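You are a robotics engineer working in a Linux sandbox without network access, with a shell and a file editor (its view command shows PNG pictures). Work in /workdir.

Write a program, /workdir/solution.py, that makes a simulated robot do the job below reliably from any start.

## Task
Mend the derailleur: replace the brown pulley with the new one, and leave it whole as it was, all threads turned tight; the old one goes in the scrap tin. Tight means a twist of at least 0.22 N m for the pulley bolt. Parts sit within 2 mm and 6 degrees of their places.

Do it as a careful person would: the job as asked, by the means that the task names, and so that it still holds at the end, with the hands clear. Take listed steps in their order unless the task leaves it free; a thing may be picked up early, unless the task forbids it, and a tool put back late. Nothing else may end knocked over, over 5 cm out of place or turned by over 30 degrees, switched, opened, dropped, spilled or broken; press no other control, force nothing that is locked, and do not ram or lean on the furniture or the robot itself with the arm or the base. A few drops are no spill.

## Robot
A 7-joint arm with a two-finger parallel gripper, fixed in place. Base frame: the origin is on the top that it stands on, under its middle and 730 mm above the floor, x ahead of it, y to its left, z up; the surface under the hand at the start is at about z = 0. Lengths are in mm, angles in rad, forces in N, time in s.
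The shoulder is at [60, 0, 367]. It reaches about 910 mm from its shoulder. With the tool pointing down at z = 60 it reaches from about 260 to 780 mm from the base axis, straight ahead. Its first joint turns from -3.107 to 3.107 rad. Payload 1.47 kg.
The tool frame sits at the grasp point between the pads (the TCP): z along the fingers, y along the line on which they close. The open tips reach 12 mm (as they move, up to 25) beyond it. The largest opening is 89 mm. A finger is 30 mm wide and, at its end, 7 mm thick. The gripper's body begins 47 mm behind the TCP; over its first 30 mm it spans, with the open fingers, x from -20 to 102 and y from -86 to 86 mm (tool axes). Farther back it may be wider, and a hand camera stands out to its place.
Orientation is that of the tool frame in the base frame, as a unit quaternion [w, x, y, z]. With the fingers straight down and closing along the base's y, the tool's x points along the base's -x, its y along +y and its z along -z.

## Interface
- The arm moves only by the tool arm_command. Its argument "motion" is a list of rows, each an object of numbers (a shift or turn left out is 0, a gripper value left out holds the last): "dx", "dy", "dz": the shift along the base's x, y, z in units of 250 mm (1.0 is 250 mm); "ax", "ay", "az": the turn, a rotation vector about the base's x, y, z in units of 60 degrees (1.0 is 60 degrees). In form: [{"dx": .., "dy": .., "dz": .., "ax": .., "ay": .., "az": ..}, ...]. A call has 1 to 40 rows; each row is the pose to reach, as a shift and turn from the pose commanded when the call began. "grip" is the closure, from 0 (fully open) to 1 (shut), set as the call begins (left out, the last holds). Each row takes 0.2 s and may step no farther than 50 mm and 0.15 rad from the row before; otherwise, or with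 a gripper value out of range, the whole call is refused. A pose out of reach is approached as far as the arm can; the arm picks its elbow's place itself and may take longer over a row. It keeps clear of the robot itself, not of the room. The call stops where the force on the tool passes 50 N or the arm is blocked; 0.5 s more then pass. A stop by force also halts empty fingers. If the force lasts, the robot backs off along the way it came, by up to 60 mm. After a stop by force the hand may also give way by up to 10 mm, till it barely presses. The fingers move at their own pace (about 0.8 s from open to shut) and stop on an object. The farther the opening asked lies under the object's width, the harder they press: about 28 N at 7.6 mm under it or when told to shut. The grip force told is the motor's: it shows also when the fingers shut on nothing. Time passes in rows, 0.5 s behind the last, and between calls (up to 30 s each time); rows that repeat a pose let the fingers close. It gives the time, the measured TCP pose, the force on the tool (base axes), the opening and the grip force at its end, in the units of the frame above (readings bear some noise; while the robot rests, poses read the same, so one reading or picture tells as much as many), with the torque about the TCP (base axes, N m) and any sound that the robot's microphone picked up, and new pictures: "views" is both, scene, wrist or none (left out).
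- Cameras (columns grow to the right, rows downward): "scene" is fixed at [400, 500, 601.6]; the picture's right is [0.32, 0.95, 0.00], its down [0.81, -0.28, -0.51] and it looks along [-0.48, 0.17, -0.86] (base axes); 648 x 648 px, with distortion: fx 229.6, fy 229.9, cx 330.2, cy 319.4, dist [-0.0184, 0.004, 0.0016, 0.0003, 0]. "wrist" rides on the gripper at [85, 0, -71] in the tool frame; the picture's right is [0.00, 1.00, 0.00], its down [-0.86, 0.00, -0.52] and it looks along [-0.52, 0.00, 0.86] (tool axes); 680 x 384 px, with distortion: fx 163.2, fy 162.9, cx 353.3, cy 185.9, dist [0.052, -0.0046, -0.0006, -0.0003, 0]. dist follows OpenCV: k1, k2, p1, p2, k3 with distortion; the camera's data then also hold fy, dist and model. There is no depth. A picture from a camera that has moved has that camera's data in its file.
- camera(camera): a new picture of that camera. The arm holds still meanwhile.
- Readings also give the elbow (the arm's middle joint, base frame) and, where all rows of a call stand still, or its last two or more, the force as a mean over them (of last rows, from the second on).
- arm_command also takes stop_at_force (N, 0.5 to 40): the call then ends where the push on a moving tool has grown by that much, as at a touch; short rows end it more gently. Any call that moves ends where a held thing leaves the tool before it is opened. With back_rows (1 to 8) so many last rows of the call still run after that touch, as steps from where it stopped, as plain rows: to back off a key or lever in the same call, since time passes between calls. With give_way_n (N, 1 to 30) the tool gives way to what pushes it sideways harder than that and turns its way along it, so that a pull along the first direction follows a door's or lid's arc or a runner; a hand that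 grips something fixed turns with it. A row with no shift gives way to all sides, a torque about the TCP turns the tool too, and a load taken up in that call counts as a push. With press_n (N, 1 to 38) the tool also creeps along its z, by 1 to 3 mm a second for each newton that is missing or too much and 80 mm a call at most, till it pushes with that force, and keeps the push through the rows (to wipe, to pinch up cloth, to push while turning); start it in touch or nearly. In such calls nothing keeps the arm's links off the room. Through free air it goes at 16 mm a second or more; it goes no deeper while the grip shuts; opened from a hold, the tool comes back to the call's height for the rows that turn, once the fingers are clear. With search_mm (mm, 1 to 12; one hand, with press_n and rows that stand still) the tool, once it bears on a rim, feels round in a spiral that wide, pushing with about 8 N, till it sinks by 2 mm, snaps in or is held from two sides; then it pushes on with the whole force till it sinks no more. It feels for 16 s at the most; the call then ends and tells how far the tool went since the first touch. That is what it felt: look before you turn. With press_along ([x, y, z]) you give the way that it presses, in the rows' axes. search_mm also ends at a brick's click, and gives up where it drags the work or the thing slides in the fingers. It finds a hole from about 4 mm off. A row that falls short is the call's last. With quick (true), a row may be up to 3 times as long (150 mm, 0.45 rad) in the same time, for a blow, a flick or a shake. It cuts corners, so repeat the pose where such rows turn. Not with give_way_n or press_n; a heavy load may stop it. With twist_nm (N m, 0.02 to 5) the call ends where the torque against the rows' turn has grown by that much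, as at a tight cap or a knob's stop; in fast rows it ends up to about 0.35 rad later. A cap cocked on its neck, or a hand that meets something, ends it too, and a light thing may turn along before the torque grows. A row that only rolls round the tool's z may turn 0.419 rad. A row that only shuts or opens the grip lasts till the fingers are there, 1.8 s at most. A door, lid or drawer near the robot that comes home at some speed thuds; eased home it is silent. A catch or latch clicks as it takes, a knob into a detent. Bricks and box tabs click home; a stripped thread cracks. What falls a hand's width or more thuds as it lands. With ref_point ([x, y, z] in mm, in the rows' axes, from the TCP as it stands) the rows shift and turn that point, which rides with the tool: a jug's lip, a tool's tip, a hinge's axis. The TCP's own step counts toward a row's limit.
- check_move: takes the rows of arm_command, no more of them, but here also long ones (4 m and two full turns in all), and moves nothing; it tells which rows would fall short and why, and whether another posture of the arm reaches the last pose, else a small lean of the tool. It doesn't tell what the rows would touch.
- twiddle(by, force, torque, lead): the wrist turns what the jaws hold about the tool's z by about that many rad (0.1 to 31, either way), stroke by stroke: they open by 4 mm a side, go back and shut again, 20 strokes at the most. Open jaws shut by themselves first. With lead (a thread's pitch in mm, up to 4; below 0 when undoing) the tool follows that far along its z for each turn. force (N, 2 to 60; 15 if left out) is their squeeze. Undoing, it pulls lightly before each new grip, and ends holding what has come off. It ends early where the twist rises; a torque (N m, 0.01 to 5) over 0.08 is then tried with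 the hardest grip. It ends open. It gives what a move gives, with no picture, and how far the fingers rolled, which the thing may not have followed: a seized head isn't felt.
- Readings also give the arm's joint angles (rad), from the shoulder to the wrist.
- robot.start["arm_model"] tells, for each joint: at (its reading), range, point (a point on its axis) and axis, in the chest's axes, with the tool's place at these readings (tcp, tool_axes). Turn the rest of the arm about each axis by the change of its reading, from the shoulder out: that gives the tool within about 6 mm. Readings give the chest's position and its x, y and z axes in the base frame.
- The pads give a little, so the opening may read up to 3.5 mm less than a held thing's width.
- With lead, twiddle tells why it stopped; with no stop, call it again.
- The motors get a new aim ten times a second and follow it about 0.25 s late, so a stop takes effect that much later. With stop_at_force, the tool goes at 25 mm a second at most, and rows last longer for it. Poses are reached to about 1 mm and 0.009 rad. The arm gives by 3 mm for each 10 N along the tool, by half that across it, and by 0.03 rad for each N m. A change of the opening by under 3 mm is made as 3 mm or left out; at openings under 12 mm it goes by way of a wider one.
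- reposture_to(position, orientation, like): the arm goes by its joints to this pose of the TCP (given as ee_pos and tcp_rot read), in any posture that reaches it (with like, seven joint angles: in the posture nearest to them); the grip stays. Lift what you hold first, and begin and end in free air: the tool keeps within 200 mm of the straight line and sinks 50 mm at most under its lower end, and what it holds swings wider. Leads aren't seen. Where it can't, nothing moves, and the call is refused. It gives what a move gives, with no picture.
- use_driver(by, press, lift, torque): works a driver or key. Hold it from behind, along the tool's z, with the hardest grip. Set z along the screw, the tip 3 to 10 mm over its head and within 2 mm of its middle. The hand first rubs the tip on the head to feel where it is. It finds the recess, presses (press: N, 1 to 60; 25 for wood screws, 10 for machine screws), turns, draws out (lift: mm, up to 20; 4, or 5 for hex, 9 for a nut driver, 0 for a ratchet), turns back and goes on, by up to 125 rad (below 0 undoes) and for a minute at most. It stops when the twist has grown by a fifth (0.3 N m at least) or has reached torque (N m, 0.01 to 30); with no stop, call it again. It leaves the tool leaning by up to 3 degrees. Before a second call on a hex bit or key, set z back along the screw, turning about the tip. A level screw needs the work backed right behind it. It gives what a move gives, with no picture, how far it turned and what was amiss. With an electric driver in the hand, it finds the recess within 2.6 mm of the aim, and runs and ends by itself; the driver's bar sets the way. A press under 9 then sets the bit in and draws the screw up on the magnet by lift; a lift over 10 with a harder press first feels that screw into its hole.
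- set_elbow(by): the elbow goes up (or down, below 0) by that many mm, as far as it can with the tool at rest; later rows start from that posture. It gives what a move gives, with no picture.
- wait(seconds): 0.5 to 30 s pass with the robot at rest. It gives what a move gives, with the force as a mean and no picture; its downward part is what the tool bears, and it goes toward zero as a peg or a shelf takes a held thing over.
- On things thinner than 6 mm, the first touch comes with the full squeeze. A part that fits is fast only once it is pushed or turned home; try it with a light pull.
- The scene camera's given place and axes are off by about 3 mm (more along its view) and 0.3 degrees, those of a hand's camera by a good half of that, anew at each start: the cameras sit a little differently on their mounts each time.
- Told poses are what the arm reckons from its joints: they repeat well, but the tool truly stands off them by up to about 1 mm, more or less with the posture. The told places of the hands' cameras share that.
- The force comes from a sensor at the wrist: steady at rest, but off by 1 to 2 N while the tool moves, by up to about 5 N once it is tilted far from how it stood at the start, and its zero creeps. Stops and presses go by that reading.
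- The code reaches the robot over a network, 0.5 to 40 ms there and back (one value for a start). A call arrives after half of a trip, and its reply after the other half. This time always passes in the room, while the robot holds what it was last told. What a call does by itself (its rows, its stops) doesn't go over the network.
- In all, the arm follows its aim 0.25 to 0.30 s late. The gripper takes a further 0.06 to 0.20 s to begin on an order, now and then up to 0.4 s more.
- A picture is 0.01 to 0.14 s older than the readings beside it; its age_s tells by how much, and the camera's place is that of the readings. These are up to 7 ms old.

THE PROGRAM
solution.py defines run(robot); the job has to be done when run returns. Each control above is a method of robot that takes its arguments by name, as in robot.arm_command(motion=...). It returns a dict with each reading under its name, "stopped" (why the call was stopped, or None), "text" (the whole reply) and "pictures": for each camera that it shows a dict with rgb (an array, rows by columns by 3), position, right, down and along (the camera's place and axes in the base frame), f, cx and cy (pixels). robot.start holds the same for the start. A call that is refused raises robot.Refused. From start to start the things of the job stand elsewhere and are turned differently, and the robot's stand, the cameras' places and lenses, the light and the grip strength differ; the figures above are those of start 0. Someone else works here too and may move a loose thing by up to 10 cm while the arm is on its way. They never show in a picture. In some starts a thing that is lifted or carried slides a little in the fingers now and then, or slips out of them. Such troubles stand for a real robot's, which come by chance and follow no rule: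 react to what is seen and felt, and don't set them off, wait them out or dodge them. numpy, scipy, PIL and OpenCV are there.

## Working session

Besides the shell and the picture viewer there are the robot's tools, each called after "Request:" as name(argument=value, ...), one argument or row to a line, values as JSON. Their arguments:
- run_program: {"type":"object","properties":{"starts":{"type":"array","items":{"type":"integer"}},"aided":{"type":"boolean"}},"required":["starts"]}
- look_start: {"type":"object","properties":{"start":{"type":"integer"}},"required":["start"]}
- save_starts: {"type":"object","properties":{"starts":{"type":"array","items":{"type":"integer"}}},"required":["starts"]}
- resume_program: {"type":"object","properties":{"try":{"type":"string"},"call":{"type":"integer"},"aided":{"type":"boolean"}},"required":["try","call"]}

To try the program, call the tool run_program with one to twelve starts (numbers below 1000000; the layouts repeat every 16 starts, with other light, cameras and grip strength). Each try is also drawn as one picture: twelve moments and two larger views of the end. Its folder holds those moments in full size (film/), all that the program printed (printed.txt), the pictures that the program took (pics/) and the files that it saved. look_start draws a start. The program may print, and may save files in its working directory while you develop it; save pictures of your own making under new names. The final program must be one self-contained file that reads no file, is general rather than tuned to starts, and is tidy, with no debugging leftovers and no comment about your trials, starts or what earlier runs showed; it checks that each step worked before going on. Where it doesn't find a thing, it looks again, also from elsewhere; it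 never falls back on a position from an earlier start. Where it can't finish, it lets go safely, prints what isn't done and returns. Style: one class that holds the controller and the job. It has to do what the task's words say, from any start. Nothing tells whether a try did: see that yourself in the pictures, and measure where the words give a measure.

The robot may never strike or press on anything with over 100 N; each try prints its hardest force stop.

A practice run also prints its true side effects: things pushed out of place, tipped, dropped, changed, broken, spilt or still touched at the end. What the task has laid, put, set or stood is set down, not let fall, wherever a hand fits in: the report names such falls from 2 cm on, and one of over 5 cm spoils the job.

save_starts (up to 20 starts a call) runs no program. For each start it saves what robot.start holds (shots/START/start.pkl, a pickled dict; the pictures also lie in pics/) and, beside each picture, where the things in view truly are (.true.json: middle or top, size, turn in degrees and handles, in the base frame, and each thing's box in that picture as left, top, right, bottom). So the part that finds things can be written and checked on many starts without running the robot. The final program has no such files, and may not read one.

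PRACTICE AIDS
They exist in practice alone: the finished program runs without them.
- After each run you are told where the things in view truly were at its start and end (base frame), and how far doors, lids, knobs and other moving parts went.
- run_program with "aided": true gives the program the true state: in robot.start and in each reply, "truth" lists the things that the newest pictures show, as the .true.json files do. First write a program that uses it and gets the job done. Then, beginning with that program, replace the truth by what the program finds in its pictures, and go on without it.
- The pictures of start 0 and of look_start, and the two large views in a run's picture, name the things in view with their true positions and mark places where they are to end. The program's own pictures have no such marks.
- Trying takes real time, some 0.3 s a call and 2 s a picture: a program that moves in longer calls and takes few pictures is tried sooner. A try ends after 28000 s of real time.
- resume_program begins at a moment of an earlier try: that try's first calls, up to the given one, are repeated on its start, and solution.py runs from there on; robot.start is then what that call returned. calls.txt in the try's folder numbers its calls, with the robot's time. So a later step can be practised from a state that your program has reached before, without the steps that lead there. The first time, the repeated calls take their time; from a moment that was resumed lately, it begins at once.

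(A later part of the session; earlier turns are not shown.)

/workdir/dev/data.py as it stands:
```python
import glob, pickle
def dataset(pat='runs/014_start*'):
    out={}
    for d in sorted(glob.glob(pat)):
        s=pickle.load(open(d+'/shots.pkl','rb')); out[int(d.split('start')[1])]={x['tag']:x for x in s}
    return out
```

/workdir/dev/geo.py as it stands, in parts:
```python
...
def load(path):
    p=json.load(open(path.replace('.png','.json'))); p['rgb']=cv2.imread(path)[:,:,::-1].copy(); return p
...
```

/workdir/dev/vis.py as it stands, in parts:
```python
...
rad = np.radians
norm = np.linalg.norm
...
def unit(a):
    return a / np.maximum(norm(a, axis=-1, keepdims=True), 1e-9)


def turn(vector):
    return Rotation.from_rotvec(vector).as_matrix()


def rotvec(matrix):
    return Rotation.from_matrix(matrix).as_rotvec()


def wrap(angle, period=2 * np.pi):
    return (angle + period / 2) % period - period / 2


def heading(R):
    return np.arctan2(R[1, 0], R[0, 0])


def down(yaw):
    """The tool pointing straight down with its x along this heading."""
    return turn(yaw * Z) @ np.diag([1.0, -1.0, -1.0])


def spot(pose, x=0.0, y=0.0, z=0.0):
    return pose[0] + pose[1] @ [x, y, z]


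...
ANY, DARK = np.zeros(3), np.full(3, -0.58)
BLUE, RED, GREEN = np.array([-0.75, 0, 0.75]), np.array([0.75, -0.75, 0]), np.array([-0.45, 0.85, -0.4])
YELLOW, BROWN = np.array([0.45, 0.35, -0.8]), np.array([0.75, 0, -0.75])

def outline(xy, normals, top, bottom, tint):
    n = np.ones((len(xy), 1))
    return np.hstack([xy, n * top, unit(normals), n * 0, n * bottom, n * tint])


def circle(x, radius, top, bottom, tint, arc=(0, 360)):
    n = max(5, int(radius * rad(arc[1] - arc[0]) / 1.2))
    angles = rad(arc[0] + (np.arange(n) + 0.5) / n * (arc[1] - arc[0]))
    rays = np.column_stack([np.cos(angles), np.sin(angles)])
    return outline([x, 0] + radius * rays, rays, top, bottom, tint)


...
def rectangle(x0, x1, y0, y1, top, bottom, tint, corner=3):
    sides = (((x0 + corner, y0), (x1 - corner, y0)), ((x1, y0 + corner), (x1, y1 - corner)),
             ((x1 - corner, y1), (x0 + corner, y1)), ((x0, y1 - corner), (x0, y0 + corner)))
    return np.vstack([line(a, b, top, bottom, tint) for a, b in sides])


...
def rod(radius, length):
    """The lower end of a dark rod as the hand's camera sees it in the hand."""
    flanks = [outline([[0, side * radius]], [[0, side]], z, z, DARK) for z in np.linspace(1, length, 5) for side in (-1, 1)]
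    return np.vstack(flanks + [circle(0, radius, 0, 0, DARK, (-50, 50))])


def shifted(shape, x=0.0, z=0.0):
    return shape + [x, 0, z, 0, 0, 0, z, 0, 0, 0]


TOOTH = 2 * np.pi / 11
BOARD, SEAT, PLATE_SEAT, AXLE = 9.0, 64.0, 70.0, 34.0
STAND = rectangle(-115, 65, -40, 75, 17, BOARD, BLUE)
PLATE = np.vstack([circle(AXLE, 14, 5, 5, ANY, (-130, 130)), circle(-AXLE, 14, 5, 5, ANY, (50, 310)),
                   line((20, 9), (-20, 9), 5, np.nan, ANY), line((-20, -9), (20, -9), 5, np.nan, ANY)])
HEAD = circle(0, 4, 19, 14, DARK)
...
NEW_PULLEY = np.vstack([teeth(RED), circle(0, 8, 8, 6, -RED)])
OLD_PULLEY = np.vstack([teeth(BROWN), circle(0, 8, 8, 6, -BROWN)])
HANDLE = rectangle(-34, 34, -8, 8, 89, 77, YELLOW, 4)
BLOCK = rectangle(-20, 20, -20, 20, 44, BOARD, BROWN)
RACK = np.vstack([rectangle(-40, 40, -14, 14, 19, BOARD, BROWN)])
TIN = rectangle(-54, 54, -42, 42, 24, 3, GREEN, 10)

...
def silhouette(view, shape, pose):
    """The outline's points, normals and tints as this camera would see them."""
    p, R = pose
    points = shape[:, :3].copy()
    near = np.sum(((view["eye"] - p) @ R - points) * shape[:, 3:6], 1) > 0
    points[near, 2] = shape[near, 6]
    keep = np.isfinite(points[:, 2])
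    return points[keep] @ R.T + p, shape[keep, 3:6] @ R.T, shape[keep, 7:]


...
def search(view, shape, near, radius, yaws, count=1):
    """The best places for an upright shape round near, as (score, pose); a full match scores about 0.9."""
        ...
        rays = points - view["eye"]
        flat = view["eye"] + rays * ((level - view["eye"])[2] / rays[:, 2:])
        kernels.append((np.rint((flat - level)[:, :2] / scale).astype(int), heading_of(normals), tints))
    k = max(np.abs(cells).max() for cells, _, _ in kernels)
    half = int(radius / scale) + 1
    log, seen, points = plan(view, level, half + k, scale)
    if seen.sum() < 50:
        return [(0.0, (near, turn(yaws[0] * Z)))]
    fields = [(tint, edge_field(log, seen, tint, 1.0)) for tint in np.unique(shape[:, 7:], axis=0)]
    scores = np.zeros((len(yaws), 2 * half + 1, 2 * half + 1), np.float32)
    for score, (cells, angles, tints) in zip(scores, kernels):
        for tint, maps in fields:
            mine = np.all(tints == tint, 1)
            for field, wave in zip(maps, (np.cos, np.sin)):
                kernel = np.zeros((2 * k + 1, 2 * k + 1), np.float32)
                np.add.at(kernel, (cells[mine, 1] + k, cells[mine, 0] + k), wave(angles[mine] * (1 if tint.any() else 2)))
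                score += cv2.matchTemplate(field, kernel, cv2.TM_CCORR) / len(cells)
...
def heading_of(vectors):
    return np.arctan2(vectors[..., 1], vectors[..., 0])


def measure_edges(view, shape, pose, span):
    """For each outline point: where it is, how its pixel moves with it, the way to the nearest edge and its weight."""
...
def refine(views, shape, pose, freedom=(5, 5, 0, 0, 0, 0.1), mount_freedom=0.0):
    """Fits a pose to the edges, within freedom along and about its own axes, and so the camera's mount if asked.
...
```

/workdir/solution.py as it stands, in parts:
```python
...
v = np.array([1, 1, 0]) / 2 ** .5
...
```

```bash
cd /workdir; python3 - <<'E'
s=open('dev/vis.py').read()
s=s.replace('''RACK = np.vstack([rectangle(-40, 40, -14, 14, 19, BOARD, BROWN)])
''','''RACK = rectangle(-40, 40, -14, 14, 19, BOARD, BROWN)
EMPTY_SEAT = circle(0, 17, 0, -3, -BLUE, (-140, 140))
HUBS = np.vstack([circle(AXLE, 8, 72, 72, -RED), circle(-AXLE, 8, 72, 72, -DARK)])
HELD_BOLT = np.vstack([rod(2.5, 9), circle(0, 4, 19, 19, DARK, (120, 240))])
HELD_PLATE = circle(AXLE, 14, 5, 5, ANY, (-130, 130))
KEY_TIP = rod(2.1, 12)
''')
open('dev/vis.py','w').write(s)
E
cat > dev/job.py <<'E'


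# The arm.

SHOULDER = np.array([60.0, 0.0, 367.0])
CLEAR = 112.0


def finger_reach(opening):
    """How far the fingertips stand beyond the TCP."""
    return np.sqrt(55 ** 2 - (opening / 2 - 9.03) ** 2) - 30.04


def bearing(p):
    return heading_of(p - SHOULDER)


def stretch(p, R):
    """The distance from the shoulder to the wrist with the tool at this pose."""
    out = unit((p - SHOULDER) * [1, 1, 0])
    return norm(p - 247 * R[:, 2] - 76 * unit(out - (out @ R[:, 2]) * R[:, 2]) - SHOULDER)


def leaning(yaw, *points):
    """The tool at this heading, leaning about its closing line just enough to reach all the points."""
    for lean in rad(np.arange(0, 31)):
        for R in (down(yaw) @ turn(side * lean * Y) for side in (1, -1)):
            if all(stretch(p, R) < 630 for p in points):
                return R
    raise RuntimeError("a place is out of reach")


def nearest(yaw, period, wanted):
    return wanted + wrap(yaw - wanted, period)


# Things to find: outline, heights at which it may rest, turn after which it looks the same.
THINGS = {
    "stand": (STAND, [0], 2 * np.pi),
    "key": (HANDLE, [13], np.pi),
    "block": (BLOCK, [0], np.pi / 2),
    "rack": (RACK, [0], np.pi),
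    "tin": (TIN, [BOARD], np.pi),
    "new pulley": (NEW_PULLEY, [19, BOARD], TOOTH),
    "old pulley": (OLD_PULLEY, [SEAT, BOARD, 13], TOOTH),
    "plate": (PLATE, [PLATE_SEAT, BOARD], np.pi),
}


class Mechanic:
    """Replaces the derailleur's brown pulley."""

    def __init__(self, robot):
        self.robot, self.reply = robot, robot.start
        self.aim, self.landings = self.tool, 0
        self.mount = np.zeros(3)
        self.places = {}
        self.held = None

    def log(self, *words):
        pass

    # Moving.

    @property
    def tool(self):
        w, x, y, z = self.reply["tcp_rot"]
        return np.array(self.reply["ee_pos"], float), Rotation.from_quat([x, y, z, w]).as_matrix()

    def call(self, control, **arguments):
        """Runs a control that leaves the tool where it sees fit; gives why it stopped."""
        self.reply = getattr(self.robot, control)(**arguments)
        self.aim, self.landings = self.tool, 0
        return self.reply["stopped"]

    def move(self, p=None, R=None, step=40.0, rest=0, **options):
        """Goes straight to a pose, rolling the way that the last joint allows; tells whether it got there."""
        p0, R0 = self.aim
        p, R = p0 if p is None else p, R0 if R is None else R
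        spin = self.reply["joint angles"][6] - wrap(bearing(p) - heading(R)) + wrap(bearing(p) - bearing(p0))
        spin = nearest(heading(R) - heading(R0), 2 * np.pi, spin if norm(rotvec(R @ R0.T)) > 0.3 else 0)
        tilt = rotvec(turn(-spin * Z) @ R @ R0.T)
        count = int(max(1, np.ceil(norm(p - p0) / step), np.ceil(np.hypot(spin, norm(tilt)) / 0.135)))
        if count + rest > 40:
            return (self.move((p + p0) / 2, turn(spin / 2 * Z) @ turn(tilt / 2) @ R0, step, **options)
                    and self.move(p, R, step, rest, **options))
        rows = [np.r_[(p - p0) * t / 250, rotvec(turn(spin * t * Z) @ turn(tilt * t)) / rad(60)]
                for t in np.minimum(np.arange(1, count + rest + 1) / count, 1)]
        motion = [dict(zip(("dx", "dy", "dz", "ax", "ay", "az"), map(float, row))) for row in rows]
        self.reply = self.robot.arm_command(motion=motion, **options)
        now = self.tool
        if self.reply["stopped"] or norm(now[0] - p) > 6:
            self.aim, self.landings = now, 0
            return False
        # The arm's own aim is not told, so it is taken as the running mean of where the tool lands.
        self.landings += 1
        share = 1 / min(self.landings, 3) if norm(p - p0) > 2.5 else 0
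        self.aim = p + share * (now[0] - p), turn(share * rotvec(now[1] @ R.T)) @ R
        return True

    def overhang(self):
        """How far the fingers or their load hang below the TCP."""
        return max(25.0, self.held[1][0][2] if self.held else 0)

    def rise(self):
        p = self.aim[0]
        if p[2] < CLEAR + self.overhang() - 3:
            self.move(np.r_[p[:2], CLEAR + self.overhang()])
        self.check_hold()

    def travel(self, p, R, **options):
        """Goes to a pose by way of a height at which the hand clears the work."""
        self.rise()
        level = max(CLEAR + self.overhang(), p[2])
        if self.aim[0][2] > level + 60 or level > p[2] + 3:
            self.move(np.r_[p[:2], max(level, self.aim[0][2])], R)
            self.check_hold()
        arrived = self.move(p, R, **options)
        self.check_hold()
        return arrived

    def set_opening(self, width):
        self.reply = self.robot.arm_command(motion=[{}], grip=float(np.clip(1 - width / 89, 0, 1)))

    def press(self, force, **options):
        """Bears down with this force and gives the height of the TCP."""
        self.call("arm_command", motion=[{}] * 6, press_n=force, press_along=[0, 0, -1], **options)
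        self.check_hold()
        return self.tool[0][2]

    # Seeing.

    def picture(self):
        self.move(rest=1, views="wrist")
        return make_view(self.reply["pictures"]["wrist"], self.tool, self.mount)

    def look_from(self, p, R):
        self.travel(p, R)
        return self.picture()

    def look_at(self, point, yaw, back=45.0, side=0.0):
        """A picture from just clear of the work, with the point ahead of the fingers."""
        p = np.r_[spot((point, down(yaw)), -back, side)[:2], CLEAR + self.overhang()]
        return self.look_from(p, leaning(yaw, p))

    def spot_in_both(self, name, views, near, radius):
        """The best place of a thing on which two views agree, as (score, pose)."""
        shape, levels, period = THINGS[name]
        yaws = np.arange(0, period, rad(6))
        best = 0.0, None
        for level in levels:
            for _, pose in search(views[0], shape, near * [1, 1, 0] + level * Z, radius, yaws, 5):
                score, pose = search(views[0], shape, pose[0], 14, yaws)[0]
                score = min(score, search(views[1], shape, pose[0], 4, heading(pose[1]) + rad([-3, 0, 3]))[0][0])
                if score > best[0]:
                    best = score, pose
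        return best

    def find_stand(self):
        """Looks round from high up till it sees the stand with the cage on it."""
        start = self.aim[0]
        self.move(np.r_[start[:2], max(start[2], 370)])
        self.call("set_elbow", by=200)
        first = bearing(start)
        for angle in first + rad([0, 25, -25, 50, -50, 75, -75, -100, -125, -150]):
            p = np.r_[spot((SHOULDER, down(angle)), 470)[:2], 370]
            while abs(wrap(angle - bearing(self.aim[0]))) > 0.9:
                between = bearing(self.aim[0]) + 0.8 * np.sign(wrap(angle - bearing(self.aim[0])))
                self.move(np.r_[spot((SHOULDER, down(between)), 470)[:2], 370], down(between))
            view = self.look_from(p, down(angle))
            for _, rough in search(view, STAND, view["eye"] * [1, 1, 0], 420, rad(np.arange(0, 180, 6)), 3):
                for flip in (0, np.pi):
                    R = rough[1] @ turn(flip * Z)
                    score, pose = search(view, STAND, spot(rough, -25, 17.5) - R @ [-25, 17.5, 0], 12, heading(R) + rad(np.arange(-6, 7, 2)))[0]
                    cage = search(view, CAGE, pose[0], 5, [heading(pose[1])])[0][0]
                    self.log("stand?", score, cage, pose[0])
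                    if score > 0.6 and cage > 0.45:
                        self.places["stand"] = pose
                        return
        raise RuntimeError("the derailleur is not to be seen")

    def survey(self, *names):
        """Finds things anywhere round the stand, from two places high above it."""
        centre = self.places["stand"][0]
        yaw = bearing(centre)
        missing = list(names)
        for ahead, side in ((30, 0), (30, 170), (30, -170), (-90, 0)):
            views = []
            for shift in (-45, 45):
                p = spot((centre, down(yaw)), ahead, side + shift, -340)
                self.rise()
                self.move(np.r_[self.aim[0][:2], max(self.aim[0][2], 340)])
                views.append(self.look_from(p, leaning(yaw, p)))
            for name in list(missing):
                score, pose = self.spot_in_both(name, views, views[0]["eye"], 420)
                self.log("survey", name, score, pose and pose[0])
                if score > 0.7:
                    self.places[name] = pose
                    missing.remove(name)
            if not missing:
                self.move(np.r_[centre[:2], 340], down(yaw))
                return
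        raise RuntimeError("not to be seen: " + ", ".join(missing))

    def match(self, view, shape, pose, radius=6.0, spread=4.0, freedom=(5, 5, 0, 0, 0, 0.1), least=0.5, name=""):
        """The pose of a shape near this one, or None where it isn't there."""
        yaws = heading(pose[1]) + rad(np.arange(-spread, spread + 0.1, 2))
        score, found = search(view, shape, pose[0], radius, yaws)[0]
        found, share, _ = refine([view], shape, found, freedom)
        self.log("match", name, score, share, (found[0] - pose[0]) @ pose[1], np.degrees(wrap(heading(found[1]) - heading(pose[1]))))
        return found if score > least else None

    def locate(self, name, yaw, **vantage):
        """Looks closely at a thing, following it if it has been moved; gives its pose and the picture."""
        shape, levels, period = THINGS[name]
        for _ in range(4):
            old = self.places[name]
            view = self.look_at(old[0], yaw, **vantage)
            pose = self.match(view, shape, old, 8, 8, least=0.55, name=name)
            if pose:
                self.places[name] = pose
                return pose, view
            self.survey(name)
        raise RuntimeError(f"the {name} does not stay in sight")

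    def locate_cage(self, shape, yaw, **vantage):
        """The stand's pose, sharpened on this outline of what sits on it; gives the picture too."""
        for _ in range(3):
            stand, view = self.locate("stand", yaw, **vantage)
            pose = self.match(view, shape, stand, 3, 2, least=0.4, name="cage")
            if pose:
                return pose, view
        raise RuntimeError("the cage does not look as it should")

    def calibrate(self):
        """Finds how the hand's camera sits by rolling the hand over the cage."""
        yaw = heading(self.places["stand"][1])
        self.locate("stand", yaw - np.pi / 2)
        cage, view = self.locate_cage(CAGE, yaw, back=20)
        views = [view] + [self.look_at(cage[0], yaw - k * np.pi / 2, back=20) for k in (1, 2)]
        for _ in range(2):
            cage, share, shift = refine([dict(v, eye=v["eye"] + v["tool"][1] @ self.mount) for v in views],
                                        CAGE, cage, mount_freedom=2.0)
            self.mount = self.mount + shift
        self.log("mount", self.mount, share, cage[0])
        if share < 0.5:
            raise RuntimeError("the cage plate does not fit its outline")
        self.places["stand"] = cage

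    def bolt_height(self, view, cage, end):
        """How high the tip of the bolt in this end of the cage stands, or None with no bolt there."""
        poses = [(spot(cage, end * AXLE, 0, z), cage[1]) for z in (61, 63, 65, 68, 72)]
        scores = [search(view, HEAD, p, 0, [0.0])[0][0] for p, _ in poses]
        pose, share, _ = refine([view], HEAD, poses[np.argmax(scores)], (0.2, 0.2, 3, 0, 0, 0))
        self.log("bolt height", end, max(scores), share, pose[0][2])
        return pose[0][2] if max(scores) > 0.6 else None

    # Holding. self.held is (name, pose in the tool's frame, opening).

    def held_pose(self, tool):
        p, R = self.held[1]
        return tool[0] + tool[1] @ p, tool[1] @ R

    def note_hold(self, name, pose, tool, width):
        self.held = name, ((pose[0] - tool[0]) @ tool[1], tool[1].T @ pose[1]), width

    def check_hold(self):
        if self.held and abs(self.reply["width"] - self.held[2]) > 2.5:
            name, self.held = self.held[0], None
            raise RuntimeError(f"the {name} slipped out of the fingers")

    def inspect(self, view, shape, radius=4.0):
        """Corrects where the held thing sits in the fingers."""
        expected = self.held_pose(view["tool"])
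        round_thing = shape is not NEW_PULLEY
        pose = self.match(view, shape, expected, radius, 0 if round_thing else 8,
                          (3, 3, 0, 0, 0, 0 if round_thing else 0.1), name="held " + self.held[0])
        if pose:
            self.note_hold(self.held[0], (pose[0], expected[1] if round_thing else pose[1]), view["tool"], self.held[2])
        return bool(pose)

    def grasp(self, name, pose, p, R, width):
        """Goes down round a thing from just above it and shuts the fingers; tells whether they hold it."""
        if not self.move(p, R, step=12, stop_at_force=8):
            self.log("grasp stopped", self.reply["stopped"], self.tool[0] - p)
            return False
        before = self.tool
        self.set_opening(0)
        self.log("grasp", name, before[0] - p, self.tool[0] - p, self.reply["width"], self.reply["force"])
        if abs(self.reply["width"] - width) > 2:
            self.set_opening(width + 14)
            return False
        self.note_hold(name, pose, self.tool, self.reply["width"])
        return True

    def release(self, gap=12.0):
        self.set_opening(self.held[2] + gap)
        self.held = None

    def tool_for(self, point, R):
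        """Where the TCP must be, turned as R, for the held thing's base to be at this point."""
        return point - R @ self.held[1][0]

    def insert(self, home, R, depth, force=5.0):
        """Lowers the held thing's base to home, feeling for the hole if it meets a rim up to depth above."""
        p = self.tool_for(home, R)
        self.move(p + (depth + 2.5) * Z, R, step=12, stop_at_force=8)
        self.check_hold()
        self.log("land", self.held[0], self.tool[0] - p, np.degrees(rotvec(self.tool[1] @ R.T)))
        if depth > 3:
            self.move(p + 1.0 * Z, R, step=5, stop_at_force=4)
            self.check_hold()
        gap = self.press(force) - p[2]
        self.log("pressed", self.tool[0] - p, self.reply["force"])
        for _ in range(2):
            if gap > 1.0:
                gap = self.press(force + 2, search_mm=3) - p[2]
                self.log("searched", self.tool[0] - p, self.reply["force"], self.reply["stopped"], self.reply["text"].split("\n")[-1])
        return gap < 1.0

    # The key.

    def take_key(self):
        for _ in range(4):
            yaw = nearest(heading(self.places["key"][1]), np.pi, heading(self.places["stand"][1]))
            key, first = self.locate("key", yaw - np.pi / 2, back=20)
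            block = self.match(first, BLOCK, (key[0] * [1, 1, 0], self.places["stand"][1]), 10, 44, name="block")
            if not block:
                continue
            self.places["block"] = block
            self.set_opening(40)
            second = self.look_from(key[0] + 125 * Z, down(yaw))
            if not self.match(second, HANDLE, key, 3, 2, name="key again"):
                continue
            key = refine([first, second], HANDLE, key, (5, 5, 0.5, 0, 0, 0.1))[0]
            top = spot(key, z=90)
            up = unit(top - spot(block, z=28.5))
            across = unit(np.cross(up, down(nearest(heading(key[1]), np.pi, yaw))[:, 0]))
            R = np.column_stack([np.cross(across, up), across, up])
            self.log("key lean", up, top)
            hand = R @ down(0)
            self.move(top + 32 * up, hand)
            if self.grasp("key", (top - 90 * up, R), top - up, hand, 16):
                self.move(top + 40 * up, step=10)
                self.rise()
                return
        raise RuntimeError("the key could not be taken")

    def return_key(self):
        for _ in range(4):
            yaw = heading(self.places["stand"][1])
            block, view = self.locate("block", yaw, back=60, side=45)
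            self.inspect(view, KEY_TIP, 6)
            shaft = unit(self.held[1][0])
            R = down(yaw) @ turn(np.cross(shaft, Z))
            self.travel(self.tool_for(spot(block, z=44 + 12), R), R)
            if self.insert(spot(block, z=13), R, 31):
                self.release(24)
                self.rise()
                return
        raise RuntimeError("the key does not go into its block")

    def set_key_on(self, end):
        """Puts the key's tip just over a bolt; gives the cage's pose and the bolt's height."""
        yaw = heading(self.places["stand"][1]) - np.pi / 2
        cage, view = self.locate_cage(shifted(PLATE, z=PLATE_SEAT), yaw, back=20, side=-95)
        self.inspect(view, KEY_TIP, 6)
        height = self.bolt_height(view, cage, end)
        tip = spot(cage, end * AXLE, 0, (height or 64) + 19 + 6)
        self.travel(self.tool_for(tip + 10 * Z, down(yaw)), down(yaw))
        self.move(self.tool_for(tip, down(yaw)), down(yaw), stop_at_force=8)
        return cage, height

    def drive(self, by, torque):
        stopped = self.call("use_driver", by=by, press=10, lift=5, torque=torque) or ""
        self.log("drive", self.reply.get("turned"), stopped, self.tool[0], self.reply["text"].split("\n")[-1])
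        self.check_hold()
        return stopped

    def leave_bolt(self):
        self.move(self.aim[0] - 14 * self.aim[1][:, 2], step=7)
        self.rise()
        self.call("set_elbow", by=200)

    def loosen(self, end):
        for attempt in range(4):
            _, height = self.set_key_on(end)
            for _ in range(6):
                stopped = self.drive(-40, 2.0)
                if stopped and "twist" not in stopped:
                    break
            self.leave_bolt()
            if "no further" in stopped:
                return
        raise RuntimeError("a bolt does not come undone")

    def tighten(self, end):
        for attempt in range(4):
            self.set_key_on(end)
            for _ in range(5):
                stopped = self.drive(40, 0.3)
                if stopped:
                    break
            twist = self.prove_twist() if "twist" in stopped else 0.0
            self.leave_bolt()
            if twist > 0.33:
                return
        raise RuntimeError("a bolt does not come tight")

    def prove_twist(self):
        """Rolls the seated key on till the wrist feels a tight bolt, then eases off; gives the twist reached."""
        self.press(6)
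        zero, (p, R) = self.reply["moment"][2], self.aim
        for k in range(1, 40):
            self.move(p, turn(-rad(1.2) * k * Z) @ R, rest=1)
            twist = self.reply["moment"][2] - zero
            if twist > 0.36:
                break
        self.log("twist", k, zero, twist, self.reply["moment"])
        self.move(p, turn(-rad(1.2 * k - 4) * Z) @ R)
        self.log("eased", self.reply["moment"])
        return twist

    # The bolts.

    def rack_hole(self, rack, end):
        holes = spot(rack, 20, 0, BOARD), spot(rack, -20, 0, BOARD)
        return max(holes, key=lambda hole: end * hole @ self.places["stand"][1][:, 0])

    def bolt_hand(self, end):
        stand = self.places["stand"]
        points = spot(stand, end * AXLE), self.rack_hole(self.places["rack"], end)
        return leaning(heading(stand[1]) - np.pi / 2, *(p + z * Z for p in points for z in (40, 150)))

    def pick_bolt(self, base, R):
        p = base + (13.2 + max(0, 15 * abs(R[2, 0]) - 1.2)) * Z - finger_reach(8) * R[:, 2]
        self.set_opening(18)
        self.travel(p + 11 * Z, R)
        if not self.grasp("bolt", (base, turn(heading(R) * Z)), p, R, 8):
            return False
        if not self.move(p + 18 * Z, step=6, stop_at_force=9):
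            self.check_hold()
            self.release()
            raise RuntimeError("a bolt is not free")
        return True

    def bolt_to_rack(self, end):
        for _ in range(4):
            R = self.bolt_hand(end)
            if not self.held:
                cage, view = self.locate_cage(shifted(PLATE, z=PLATE_SEAT), heading(R), back=10)
                self.bolt_height(view, cage, end)
                if not self.pick_bolt(spot(cage, end * AXLE, 0, 64.4), R):
                    continue
            rack, view = self.locate("rack", heading(R))
            self.inspect(view, HELD_BOLT)
            view = self.look_from(self.tool_for(self.rack_hole(rack, end) + 26 * Z, R), R)
            self.inspect(view, HELD_BOLT)
            rack = self.match(view, RACK, rack, 3, 2, name="rack again")
            if rack and self.insert(self.rack_hole(rack, end), R, 10):
                self.release()
                return
        raise RuntimeError("a bolt does not go into the rack")

    def bolt_to_cage(self, end):
        for _ in range(4):
            R = self.bolt_hand(end)
            if not self.held:
                rack, view = self.locate("rack", heading(R))
                if not self.pick_bolt(self.rack_hole(rack, end), R):
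                    continue
            cage, view = self.locate_cage(shifted(PLATE, z=PLATE_SEAT), heading(R), back=20, side=-95)
            self.inspect(view, HELD_BOLT)
            view = self.look_from(self.tool_for(spot(cage, end * AXLE, 0, 75 + 20), R), R)
            self.inspect(view, HELD_BOLT)
            cage = self.match(view, shifted(PLATE, z=PLATE_SEAT), cage, 3, 2, least=0.4, name="cage again")
            if cage and self.insert(spot(cage, end * AXLE, 0, 64.4), R, 10.6):
                self.release()
                return
        raise RuntimeError("a bolt does not go into the cage")

    # The plate and the pulleys.

    def pick_plate(self):
        yaw = heading(self.places["stand"][1])
        for _ in range(4):
            plate, first = self.locate("plate", nearest(heading(self.places["plate"][1]), np.pi, yaw), back=35)
            plate = plate[0], turn(nearest(heading(plate[1]), np.pi, yaw) * Z)
            R = down(heading(plate[1]))
            p = spot(plate, z=6.5 + finger_reach(4))
            self.set_opening(20)
            self.travel(p + 14 * Z, R)
            if self.grasp("plate", plate, p, R, 4):
                self.move(p + 12 * Z, step=6)
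                return
        raise RuntimeError("the cage plate could not be taken")

    def plate_aside(self):
        stand = self.places["stand"]
        self.places["plate"] = spot(stand, z=PLATE_SEAT), stand[1]
        self.pick_plate()
        place = spot(stand, -60, -85, BOARD)
        R = down(heading(stand[1]))
        self.travel(self.tool_for(place + 20 * Z, R), R)
        self.insert(place, R, 0, 3)
        self.places["plate"] = self.held_pose(self.tool)
        self.release(16)

    def plate_on(self):
        for _ in range(4):
            if not self.held:
                self.pick_plate()
            yaw = heading(self.places["stand"][1])
            cage, view = self.locate_cage(HUBS, yaw, back=45, side=50)
            self.inspect(view, HELD_PLATE)
            R = cage[1] @ self.held[1][1].T
            self.travel(self.tool_for(spot(cage, z=PLATE_SEAT + 14), R), R)
            if self.insert(spot(cage, z=PLATE_SEAT), R, 2):
                self.release(16)
                return
        raise RuntimeError("the cage plate does not seat")

    def pick_pulley(self, name, yaw):
        for _ in range(4):
            pulley, first = self.locate(name, yaw)
            grip = nearest(heading(pulley[1]) + np.pi / 2, TOOTH / 2, yaw)
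            R = leaning(grip, pulley[0] + 20 * Z, pulley[0] + 120 * Z)
            self.set_opening(62)
            centre = spot(pulley, z=4)
            view = self.look_from(centre - (finger_reach(46) - 5.5) * R[:, 2] + 25 * Z, R)
            if not self.match(view, THINGS[name][0], pulley, 3, 2, name="pulley again"):
                continue
            free = refine([first, view], THINGS[name][0], pulley, (5, 5, 3, 0, 0, 0.1))[0]
            self.log("pulley z", free[0] - pulley[0])
            pulley = refine([first, view], THINGS[name][0], pulley, (5, 5, 0.4, 0, 0, 0.1))[0]
            p = spot(pulley, z=4) - (finger_reach(46) - 5.5) * R[:, 2]
            if self.grasp(name, pulley, p, R, 45.3):
                self.move(p + 14 * Z, step=7)
                return
        raise RuntimeError(f"the {name} could not be taken")

    def scrap_old_pulley(self):
        stand = self.places["stand"]
        self.places["old pulley"] = spot(stand, AXLE, 0, SEAT), stand[1]
        self.pick_pulley("old pulley", heading(stand[1]))
        yaw = nearest(heading(self.places["tin"][1]), np.pi, bearing(self.places["tin"][0]))
        tin, _ = self.locate("tin", yaw, back=60)
        R = down(nearest(heading(tin[1]), np.pi, yaw))
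        self.travel(self.tool_for(spot(tin, z=35), R), R)
        self.insert(spot(tin, z=6), R, 0, 3)
        self.release(10)

    def fit_new_pulley(self):
        for _ in range(4):
            yaw = heading(self.places["stand"][1])
            if not self.held:
                self.pick_pulley("new pulley", yaw + np.clip(wrap(bearing(self.places["new pulley"][0]) - yaw), -0.4, 0.4))
            grip = heading(self.aim[1])
            cage, view = self.locate_cage(shifted(EMPTY_SEAT, AXLE, SEAT), grip, back=15)
            self.inspect(view, NEW_PULLEY)
            pulley = self.held[1][1]
            R = min((cage[1] @ turn(k * TOOTH * Z) @ pulley.T for k in range(11)),
                    key=lambda R: abs(wrap(heading(R) - np.clip(grip, yaw - 0.4, yaw + 0.4))))
            self.travel(self.tool_for(spot(cage, AXLE, 0, SEAT + 14), R), R)
            if self.insert(spot(cage, AXLE, 0, SEAT), R, 2):
                self.release(14)
                return
        raise RuntimeError("the new pulley does not seat")

    def work(self):
        self.find_stand()
        self.survey("key", "rack", "tin", "new pulley")
        self.calibrate()
        self.take_key()
        for end in (1, -1):
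            self.loosen(end)
        self.return_key()
        for end in (1, -1):
            self.bolt_to_rack(end)
        self.plate_aside()
        self.scrap_old_pulley()
        self.fit_new_pulley()
        self.plate_on()
        for end in (1, -1):
            self.bolt_to_cage(end)
        self.take_key()
        for end in (1, -1):
            self.tighten(end)
        self.return_key()
        cage, view = self.locate_cage(CAGE, heading(self.places["stand"][1]) - np.pi / 2, back=0)
        for end in (1, -1):
            self.bolt_height(view, cage, end)


def run(robot):
    mechanic = Mechanic(robot)
    try:
        mechanic.work()
    except RuntimeError as error:
        print("Not done:", error)
E
cat > dev/debug.py <<'E'


import pickle, traceback
_out = open("log.txt", "w")
_views = []
_count = [0]


def _fmt(w):
    if isinstance(w, (float, np.floating)):
        return "%.2f" % w
    if isinstance(w, (np.ndarray, list, tuple)):
        try:
            return "[" + " ".join("%.2f" % x if abs(x) < 10 else "%.1f" % x for x in np.ravel(w)) + "]"
        except Exception:
            pass
    return str(w)


def _log(self, *words):
    print("%d/%d" % (_count[0], len(_views) - 1), *map(_fmt, words), file=_out, flush=True)


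Mechanic.log = _log
_make_view = make_view


def make_view(picture, tool, mount):
    _views.append(dict(pic=picture, tool=tool, mount=mount, call=_count[0]))
    return _make_view(picture, tool, mount)


class _Spy:
    def __init__(self, robot):
        self._robot, self.start, self.Refused = robot, robot.start, robot.Refused

    def __getattr__(self, name):
        def call(**kw):
            _count[0] += 1
            r = getattr(self._robot, name)(**kw)
            if r.get("stopped") and name != "use_driver":
                _log(None, "   STOP", name, r["stopped"], r.get("ee_pos"), r.get("force"), r.get("width"))
            extra = [l for l in r["text"].split("\n") if "sound" in l or "heard" in l]
            if extra:
                _log(None, "   SOUND", *extra)
            return r
        return call


_run = run


def run(robot):
    try:
        _run(_Spy(robot))
    except Exception:
        traceback.print_exc(file=_out)
        print(traceback.format_exc()[-300:])
    _out.flush()
    pickle.dump(_views, open("views.pkl", "wb"))
E
cat > dev/build.sh <<'E'
cd /workdir; cat dev/vis.py dev/job.py dev/debug.py > solution.py; python3 -m py_compile solution.py
E
sh dev/build.sh
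```

```text
(no output)
```

Request:
run_program(
  starts=[2],
)

```text
start 2: the program ran to its end; ended at 815 s after 72 calls; force stops 0; side effects: none; picture: runs/015_start2/film.png
truly, at the start (base frame, mm): black pulley middle [268.0, 524.0, 68.0], turned 135.0 degrees; new pulley middle [194.0, 739.0, 23.0], turned 135.0 degrees; cage plate middle [244.0, 548.0, 77.0], turned 135.0 degrees; brown pulley middle [220.0, 572.0, 68.0], turned 135.0 degrees; scrap tin top [456.0, 449.0, 13.0], turned 135.0 degrees; derailleur leaflet middle [179.0, 256.0, 133.0], turned 135.0 degrees; tee handle hex key middle [82.0, 669.0, 58.0], turned 135.0 degrees; clamped derailleur middle [249.0, 518.0, 38.0], turned 135.0 degrees; repair board middle [272.0, 576.0, 22.0], turned 135.0 degrees; scrap tin middle [456.0, 449.0, 21.0], turned 135.0 degrees
truly, at the end (base frame, mm): black pulley middle [269.0, 525.0, 68.0], turned 135.0 degrees; new pulley middle [195.0, 739.0, 23.0], turned 135.0 degrees; cage plate middle [245.0, 549.0, 77.0], turned 135.0 degrees; pulley bolt middle [269.0, 525.0, 70.0], turned 135.0 degrees; pulley bolt middle [221.0, 573.0, 74.0], turned -163.0 degrees; brown pulley middle [221.0, 573.0, 68.0], turned 135.0 degrees; scrap tin top [456.0, 449.0, 13.0], turned 135.0 degrees; tee handle hex key middle [179.0, 496.0, 65.0], turned 58.0 degrees; clamped derailleur middle [250.0, 519.0, 38.0], turned 135.0 degrees; repair board middle [272.0, 577.0, 22.0], turned 135.0 degrees; scrap tin middle [456.0, 449.0, 21.0], turned 135.0 degrees; derailleur leaflet middle [179.0, 256.0, 133.0], turned 135.0 degrees
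Not done: the key slipped out of the fingers
```

```bash
cd /workdir; cat runs/015_start2/log.txt | cut -c1-220; tail -12 runs/015_start2/calls.txt
```

```text
4/0 stand? 0.96 0.88 [245.1 551.9 0.00]
10/2 survey key 0.95 [81.7 671.6 13.0]
10/2 survey rack 0.92 [329.1 664.5 0.00]
10/2 survey tin 0.94 [457.4 452.5 9.00]
10/2 survey new pulley 0.78 [193.6 742.0 19.0]
14/3 match stand 0.91 0.45 [0.06 2.12 -0.00] 1.28
16/4 match stand 0.95 0.52 [2.30 1.63 -0.00] -0.05
16/4 match cage 0.91 0.98 [-0.56 0.13 -0.00] 0.02
20/6 mount [-2.96 -0.51 1.56] 1.00 [242.4 548.2 0.00]
22/7 match key 0.99 0.91 [-1.55 0.25 0.00] 2.94
22/7 match block 0.82 0.63 [0.40 4.09 0.00] 0.10
25/8 match key again 0.99 0.91 [1.28 0.59 -0.00] 0.33
25/8 key lean [0.03 0.04 1.00] [81.6 670.4 102.0]
28/8 grasp key [-0.40 -0.04 0.17] [0.00 -0.84 0.27] 16.00 [0.40 0.10 0.20]
32/9 match stand 0.95 0.92 [-1.12 0.59 -0.00] 0.00
32/9 match cage 0.89 0.98 [1.12 -1.06 0.00] 0.06
32/9 match held key 0.98 1.00 [-1.53 -0.38 0.01] 0.00
32/9 bolt height 1 0.85 1.00 60.98
36/9 drive -3.86  [213.4 570.6 169.3] turned: -3.857
37/9 drive 0.00 the bit has found no recess [211.2 575.0 168.0] stopped: the bit has found no recess
42/10 match stand 0.95 0.91 [-0.19 -0.49 -0.00] -0.16
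42/10 match cage 0.90 0.98 [1.14 -0.89 0.00] 0.18
42/10 match held key 0.95 1.00 [2.59 1.07 -0.00] 0.00
42/10 bolt height 1 0.83 1.00 61.23
46/10 drive -18.24  [218.9 572.7 179.1] turned: -18.239
47/10 drive -12.65  [218.5 571.4 180.0] turned: -12.654
48/10 drive -13.05  [219.1 571.6 180.4] turned: -13.055
49/10 drive -10.19  [218.8 571.3 180.0] turned: -10.193
50/10 drive -8.83  [219.6 570.9 181.7] turned: -8.831
51/10 drive -10.40  [219.8 579.5 183.3] turned: -10.402
56/11 match stand 0.95 0.92 [-0.39 -0.35 -0.00] -0.04
56/11 match cage 0.91 1.00 [0.80 -0.60 0.00] 0.99
56/11 match held key 0.95 1.00 [5.67 -0.69 -0.03] 0.00
56/11 bolt height 1 0.82 1.00 62.50
59/11    STOP arm_command stopped in row 1: the force on the tool changed by as much as was asked; the commanded pose now lies on the row's line, as far along as the tool got [213.1 567.3 184.6] [-0.50 -0.30 0.20] 16.00
60/11 drive -8.26  [212.4 564.4 182.3] turned: -8.255
61/11 drive -19.01  [212.6 564.8 182.8] turned: -19.007
62/11 drive -4.73  [210.5 561.3 187.5] turned: -4.73
63/11 drive 0.00 the bit has found no recess [208.4 563.9 186.0] stopped: the bit has found no recess
67/12 match stand 0.95 0.89 [0.86 -0.40 0.00] -0.10
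67/12 match cage 0.89 1.00 [0.88 -0.77 0.00] 0.28
67/12 match held key 0.75 0.73 [2.79 1.16 -0.01] 0.00
67/12 bolt height 1 0.87 1.00 63.75
70/12    STOP arm_command stopped in row 1: the force on the tool changed by as much as was asked; the commanded pose now lies on the row's line, as far along as the tool got [212.4 565.2 184.1] [-0.30 -0.10 0.90] 16.00
71/12 drive -3.86  [213.9 563.0 191.2] turned: -3.857
72/12 drive 0.00 the held thing left the tool; the commanded pose is now the measured one [212.8 564.6 191.8] turned: 0.0
61 621.8 s use_driver
62 694.9 s use_driver
63 757.6 s use_driver
64 758.5 s arm_command
65 759.4 s set_elbow
66 761.2 s arm_command
67 762.2 s arm_command
68 763.3 s arm_command
69 764.0 s arm_command
70 765.2 s arm_command
71 813.4 s use_driver
72 814.9 s use_driver
```

View /workdir/runs/015_start2/film.png

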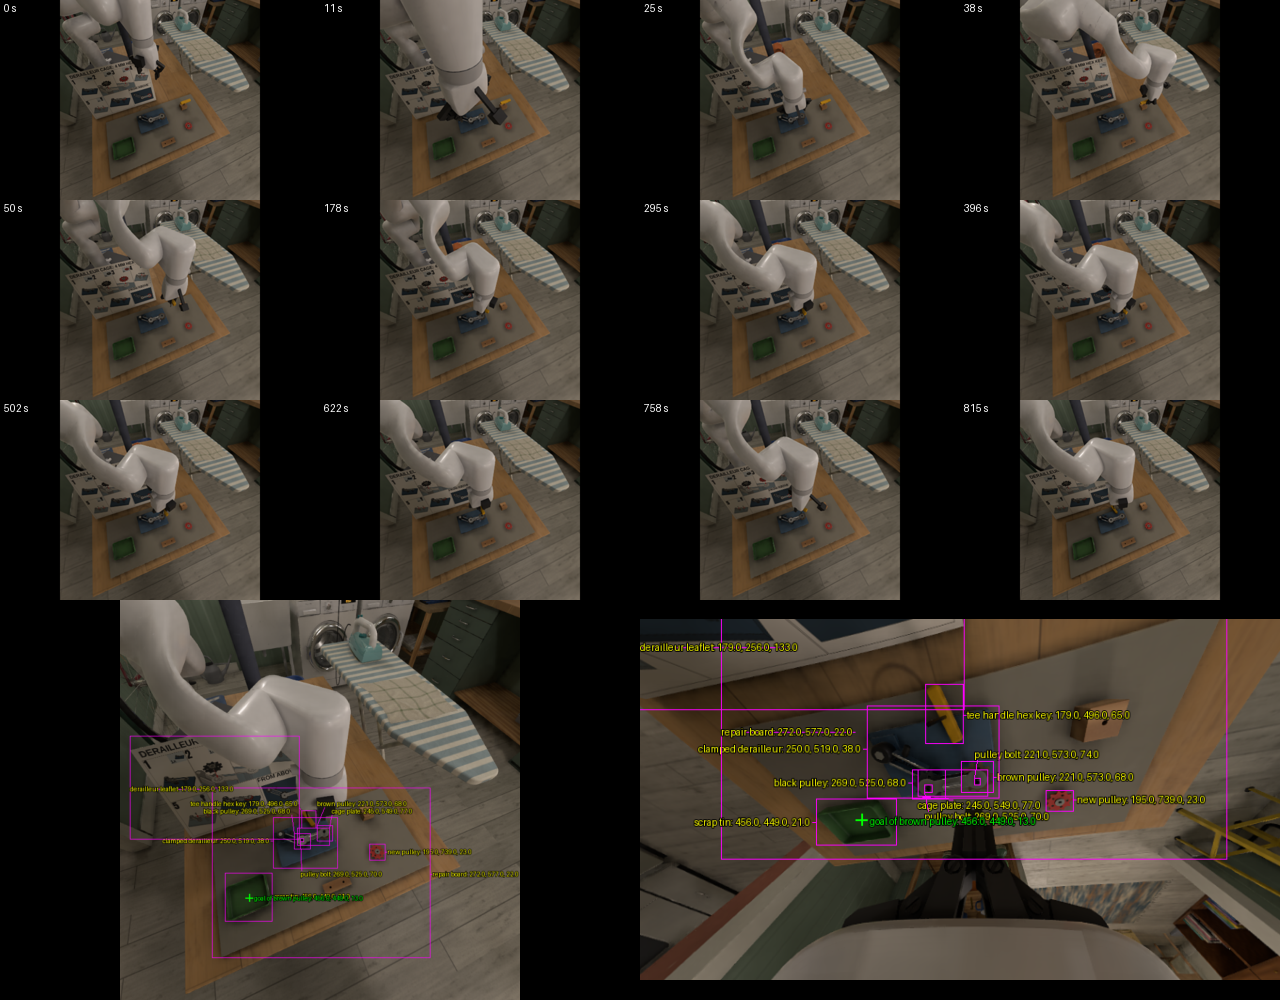

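```bash
cd /workdir; ls -la --time-style=full-iso runs | cut -c30-; for r in runs/0*; do echo $r $(tail -1 $r/calls.txt); done; sed -n 28,60p runs/015_start2/calls.txt | tr '\n' ';'
cat > dev/zoom.py <<'E'
import sys,pickle,glob; sys.path.insert(0,'dev')
import numpy as np, cv2
def views(r): return pickle.load(open(glob.glob('runs/%s*/views.pkl'%r)[0],'rb'))
def crop(v,x=353,y=200,hx=60,hy=60,s=3,tag=''):
    im=v['pic']['rgb'][max(0,y-hy):y+hy,x-hx:x+hx]; im=cv2.resize(im,None,fx=s,fy=s,interpolation=cv2.INTER_CUBIC)
    im=(255*np.clip(im/np.percentile(im,99),0,1)**.7).astype(np.uint8)[:,:,::-1].copy(); cv2.putText(im,tag,(3,14),0,.5,(0,255,255)); return im
def tile(ims,cols,out='v/a.png'):
    ims=list(ims)
    while len(ims)%cols: ims.append(ims[0]*0)
    cv2.imwrite(out,np.vstack([np.hstack(ims[i:i+cols]) for i in range(0,len(ims),cols)]))
if __name__=='__main__':
    V=views(sys.argv[1]); idx=[int(a) for a in sys.argv[2].split(',')]
    o=[float(a) for a in sys.argv[3:]] or [353,200,60,70,3]
    tile([crop(V[i],*map(int,o[:4]),o[4],str(i)) for i in idx],min(len(idx),max(1,int(1600/(2*o[2]*o[4])))))
E
python3 dev/zoom.py 015 9,10,11,12 353 215 45 70 4
```

```text
6 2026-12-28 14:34:51.655103283 +0000 .
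6 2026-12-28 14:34:25.867102195 +0000 ..
6 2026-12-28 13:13:13.466896686 +0000 002_start6
6 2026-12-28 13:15:04.274901359 +0000 003_start6
6 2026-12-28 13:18:36.062910292 +0000 004_start6
6 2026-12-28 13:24:17.274924684 +0000 005_start6
6 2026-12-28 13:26:09.314929409 +0000 006_start6
6 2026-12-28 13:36:45.638956249 +0000 007_start6
6 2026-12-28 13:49:26.978988361 +0000 008_start6
6 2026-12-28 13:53:20.778998222 +0000 009_start6
6 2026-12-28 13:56:04.603005132 +0000 010_start6
6 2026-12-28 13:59:19.663013359 +0000 011_start6
6 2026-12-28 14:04:56.407027562 +0000 012_start6
6 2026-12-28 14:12:29.283046664 +0000 013_start6
6 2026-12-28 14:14:39.279052147 +0000 014_start16
6 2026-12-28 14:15:02.671053134 +0000 014_start17
6 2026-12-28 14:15:01.847053099 +0000 014_start18
6 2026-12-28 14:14:39.567052159 +0000 014_start20
6 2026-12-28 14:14:46.955052471 +0000 014_start21
6 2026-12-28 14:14:38.055052095 +0000 014_start23
6 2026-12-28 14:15:25.575054100 +0000 014_start24
6 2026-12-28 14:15:07.643053343 +0000 014_start25
6 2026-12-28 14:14:56.915052891 +0000 014_start26
6 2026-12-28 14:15:20.155053871 +0000 014_start28
6 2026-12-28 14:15:15.747053685 +0000 014_start29
6 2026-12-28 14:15:16.411053713 +0000 014_start31
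6 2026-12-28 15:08:14.831187774 +0000 015_start2
runs/002_start6
runs/003_start6 28 36.8 s arm_command
runs/004_start6 28 47.3 s camera
runs/005_start6 34 165.6 s camera
runs/006_start6 67 61.2 s arm_command
runs/007_start6 70 337.4 s camera
runs/008_start6 103 377.4 s camera
runs/009_start6 163 429.1 s camera
runs/010_start6 186 456.0 s camera
runs/011_start6 234 502.5 s camera
runs/012_start6 254 615.5 s wait
runs/013_start6 288 641.8 s camera
runs/014_start16 31 35.6 s camera
runs/014_start17 31 34.1 s camera
runs/014_start18 31 35.3 s camera
runs/014_start20 30 32.6 s camera
runs/014_start21 31 33.4 s camera
runs/014_start23 30 33.5 s camera
runs/014_start24 30 33.4 s camera
runs/014_start25 30 34.2 s camera
runs/014_start26 31 32.2 s camera
runs/014_start28 31 35.5 s camera
runs/014_start29 30 31.7 s camera
runs/014_start31 30 35.8 s camera
runs/015_start2 72 814.9 s use_driver
28 42.8 s arm_command;29 44.3 s arm_command;30 46.0 s arm_command;31 49.7 s arm_command;32 50.6 s arm_command;33 51.6 s arm_command;34 52.4 s arm_command;35 53.3 s arm_command;36 115.5 s use_driver;37 178.1 s use_driver;38 179.2 s arm_command;39 180.1 s arm_command;40 180.9 s set_elbow;41 185.2 s arm_command;42 186.1 s arm_command;43 187.1 s arm_command;44 187.8 s arm_command;45 188.7 s arm_command;46 249.1 s use_driver;47 294.6 s use_driver;48 343.6 s use_driver;49 395.7 s use_driver;50 451.0 s use_driver;51 501.5 s use_driver;52 502.5 s arm_command;53 503.2 s arm_command;54 504.6 s set_elbow;55 510.4 s arm_command;56 511.3 s arm_command;57 513.0 s arm_command;58 513.7 s arm_command;59 514.8 s arm_command;60 567.0 s use_driver;tail: cannot open 'runs/002_start6/calls.txt' for reading: No such file or directory
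```

View /workdir/v/a.png

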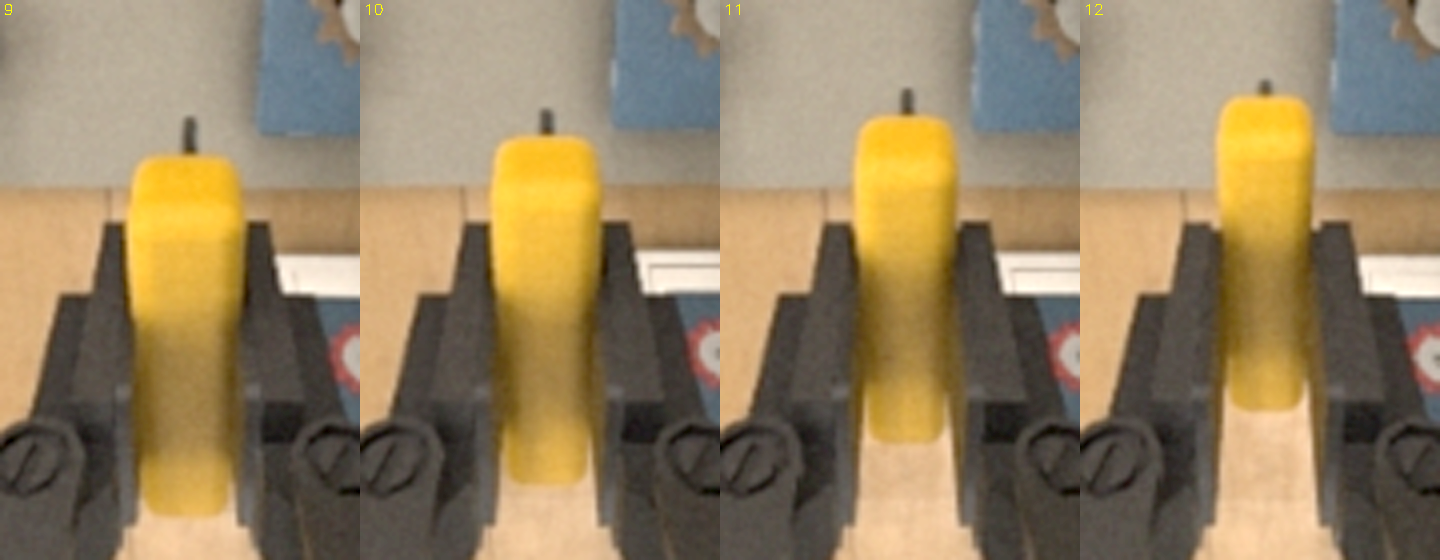

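```bash
cd /workdir; python3 - <<'E'
s=open('dev/vis.py').read()
s=s.replace('''def outline(xy, normals, top, bottom, tint):
    n = np.ones((len(xy), 1))
    return np.hstack([xy, n * top, unit(normals), n * 0, n * bottom, n * tint])
''','''def outline(xy, normals, top, bottom, tint):
    n = np.ones((len(xy), 1))
    return np.hstack([xy, n * top, unit(np.array(normals, float)), n * 0, n * bottom, n * tint, n * 0])


def rounded(shape, radius):
    return shape + radius * np.eye(11)[10]
''')
s=s.replace("return shape + [x, 0, z, 0, 0, 0, z, 0, 0, 0]","return shape + [x, 0, z, 0, 0, 0, z, 0, 0, 0, 0]")
s=s.replace('''    points = shape[:, :3].copy()
    near = np.sum(((view["eye"] - p) @ R - points) * shape[:, 3:6], 1) > 0
    points[near, 2] = shape[near, 6]
    keep = np.isfinite(points[:, 2])
    return points[keep] @ R.T + p, shape[keep, 3:6] @ R.T, shape[keep, 7:]
''','''    eye, points, normals = (view["eye"] - p) @ R, shape[:, :3].copy(), shape[:, 3:6]
    near = np.sum((eye - points) * normals, 1) > 0
    points[near, 2] = shape[near, 6]
    points += shape[:, 10:] * unit(np.cross(np.cross(Z, normals), eye - points))
    keep = np.isfinite(points[:, 2])
    return points[keep] @ R.T + p, normals[keep] @ R.T, shape[keep, 7:10]
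''')
s=s.replace("np.unique(shape[:, 7:], axis=0)","np.unique(shape[:, 7:10], axis=0)")
open('dev/vis.py','w').write(s)
E
cat > dev/t6.py <<'E'
import sys,time,pickle; sys.path.insert(0,'dev')
from data import *; from vis import *
from scipy.optimize import least_squares
D=dataset(); cal=pickle.load(open('dev/cal2.pkl','rb'))
np.set_printoptions(precision=2,suppress=True,linewidth=250)
V=[(make_view(D[s][t]['pic'],(D[s][t]['pos'],D[s][t]['rot']),cal[s][1][:3]),cal[s][0]) for s in D for t in ('key135','obl45','mid','top-45','obl-45')]
def model(q):
    L,W,top,bot,r=q[:5]
    sh=rounded(rectangle(-30,30,-4,4,top-r,bot+r,YELLOW,1),r)
    sh[:,0]*=(L-r)/30; sh[:,1]*=(W-r)/4
    return sh
def pose(q,ref):
    R=ref[1]@turn([q[7],q[8],q[9]]); return spot(ref,q[5],q[6],103)-90*R[:,2],R
q=np.array([34,8,90,76,4,202,27.5,0.03,0.03,0])
for span in (3,2,1.5,1.5):
    M=[]
    for v,ref in V:
        P,sl,o,w=measure_edges(v,model(q),pose(q,ref),span); M.append((P,sl,o,w))
    def res(x):
        return np.concatenate([np.sqrt(w)*(np.sum((silhouette(v,model(x),pose(x,ref))[0]-P)*sl,1)-o) for (v,ref),(P,sl,o,w) in zip(V,M)])
    r=least_squares(res,q,loss='cauchy',f_scale=0.4,max_nfev=8); q=r.x; print(q,np.median(abs(r.fun[r.fun!=0])))
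E
python3 dev/t6.py
```

```text
[ 33.35   7.93  90.59  73.44   4.3  201.27  27.     0.04   0.01   0.01] 0.26241878084722303
[ 33.56   7.99  90.68  72.76   4.7  201.12  27.14   0.02   0.01   0.01] 0.24314374255477347
[ 33.62   7.99  90.76  72.61   4.88 201.04  27.23   0.01   0.01   0.01] 0.22910617823488158
[ 33.64   7.99  90.74  72.61   4.87 201.02  27.24   0.01   0.01   0.01] 0.22567645502308023
```

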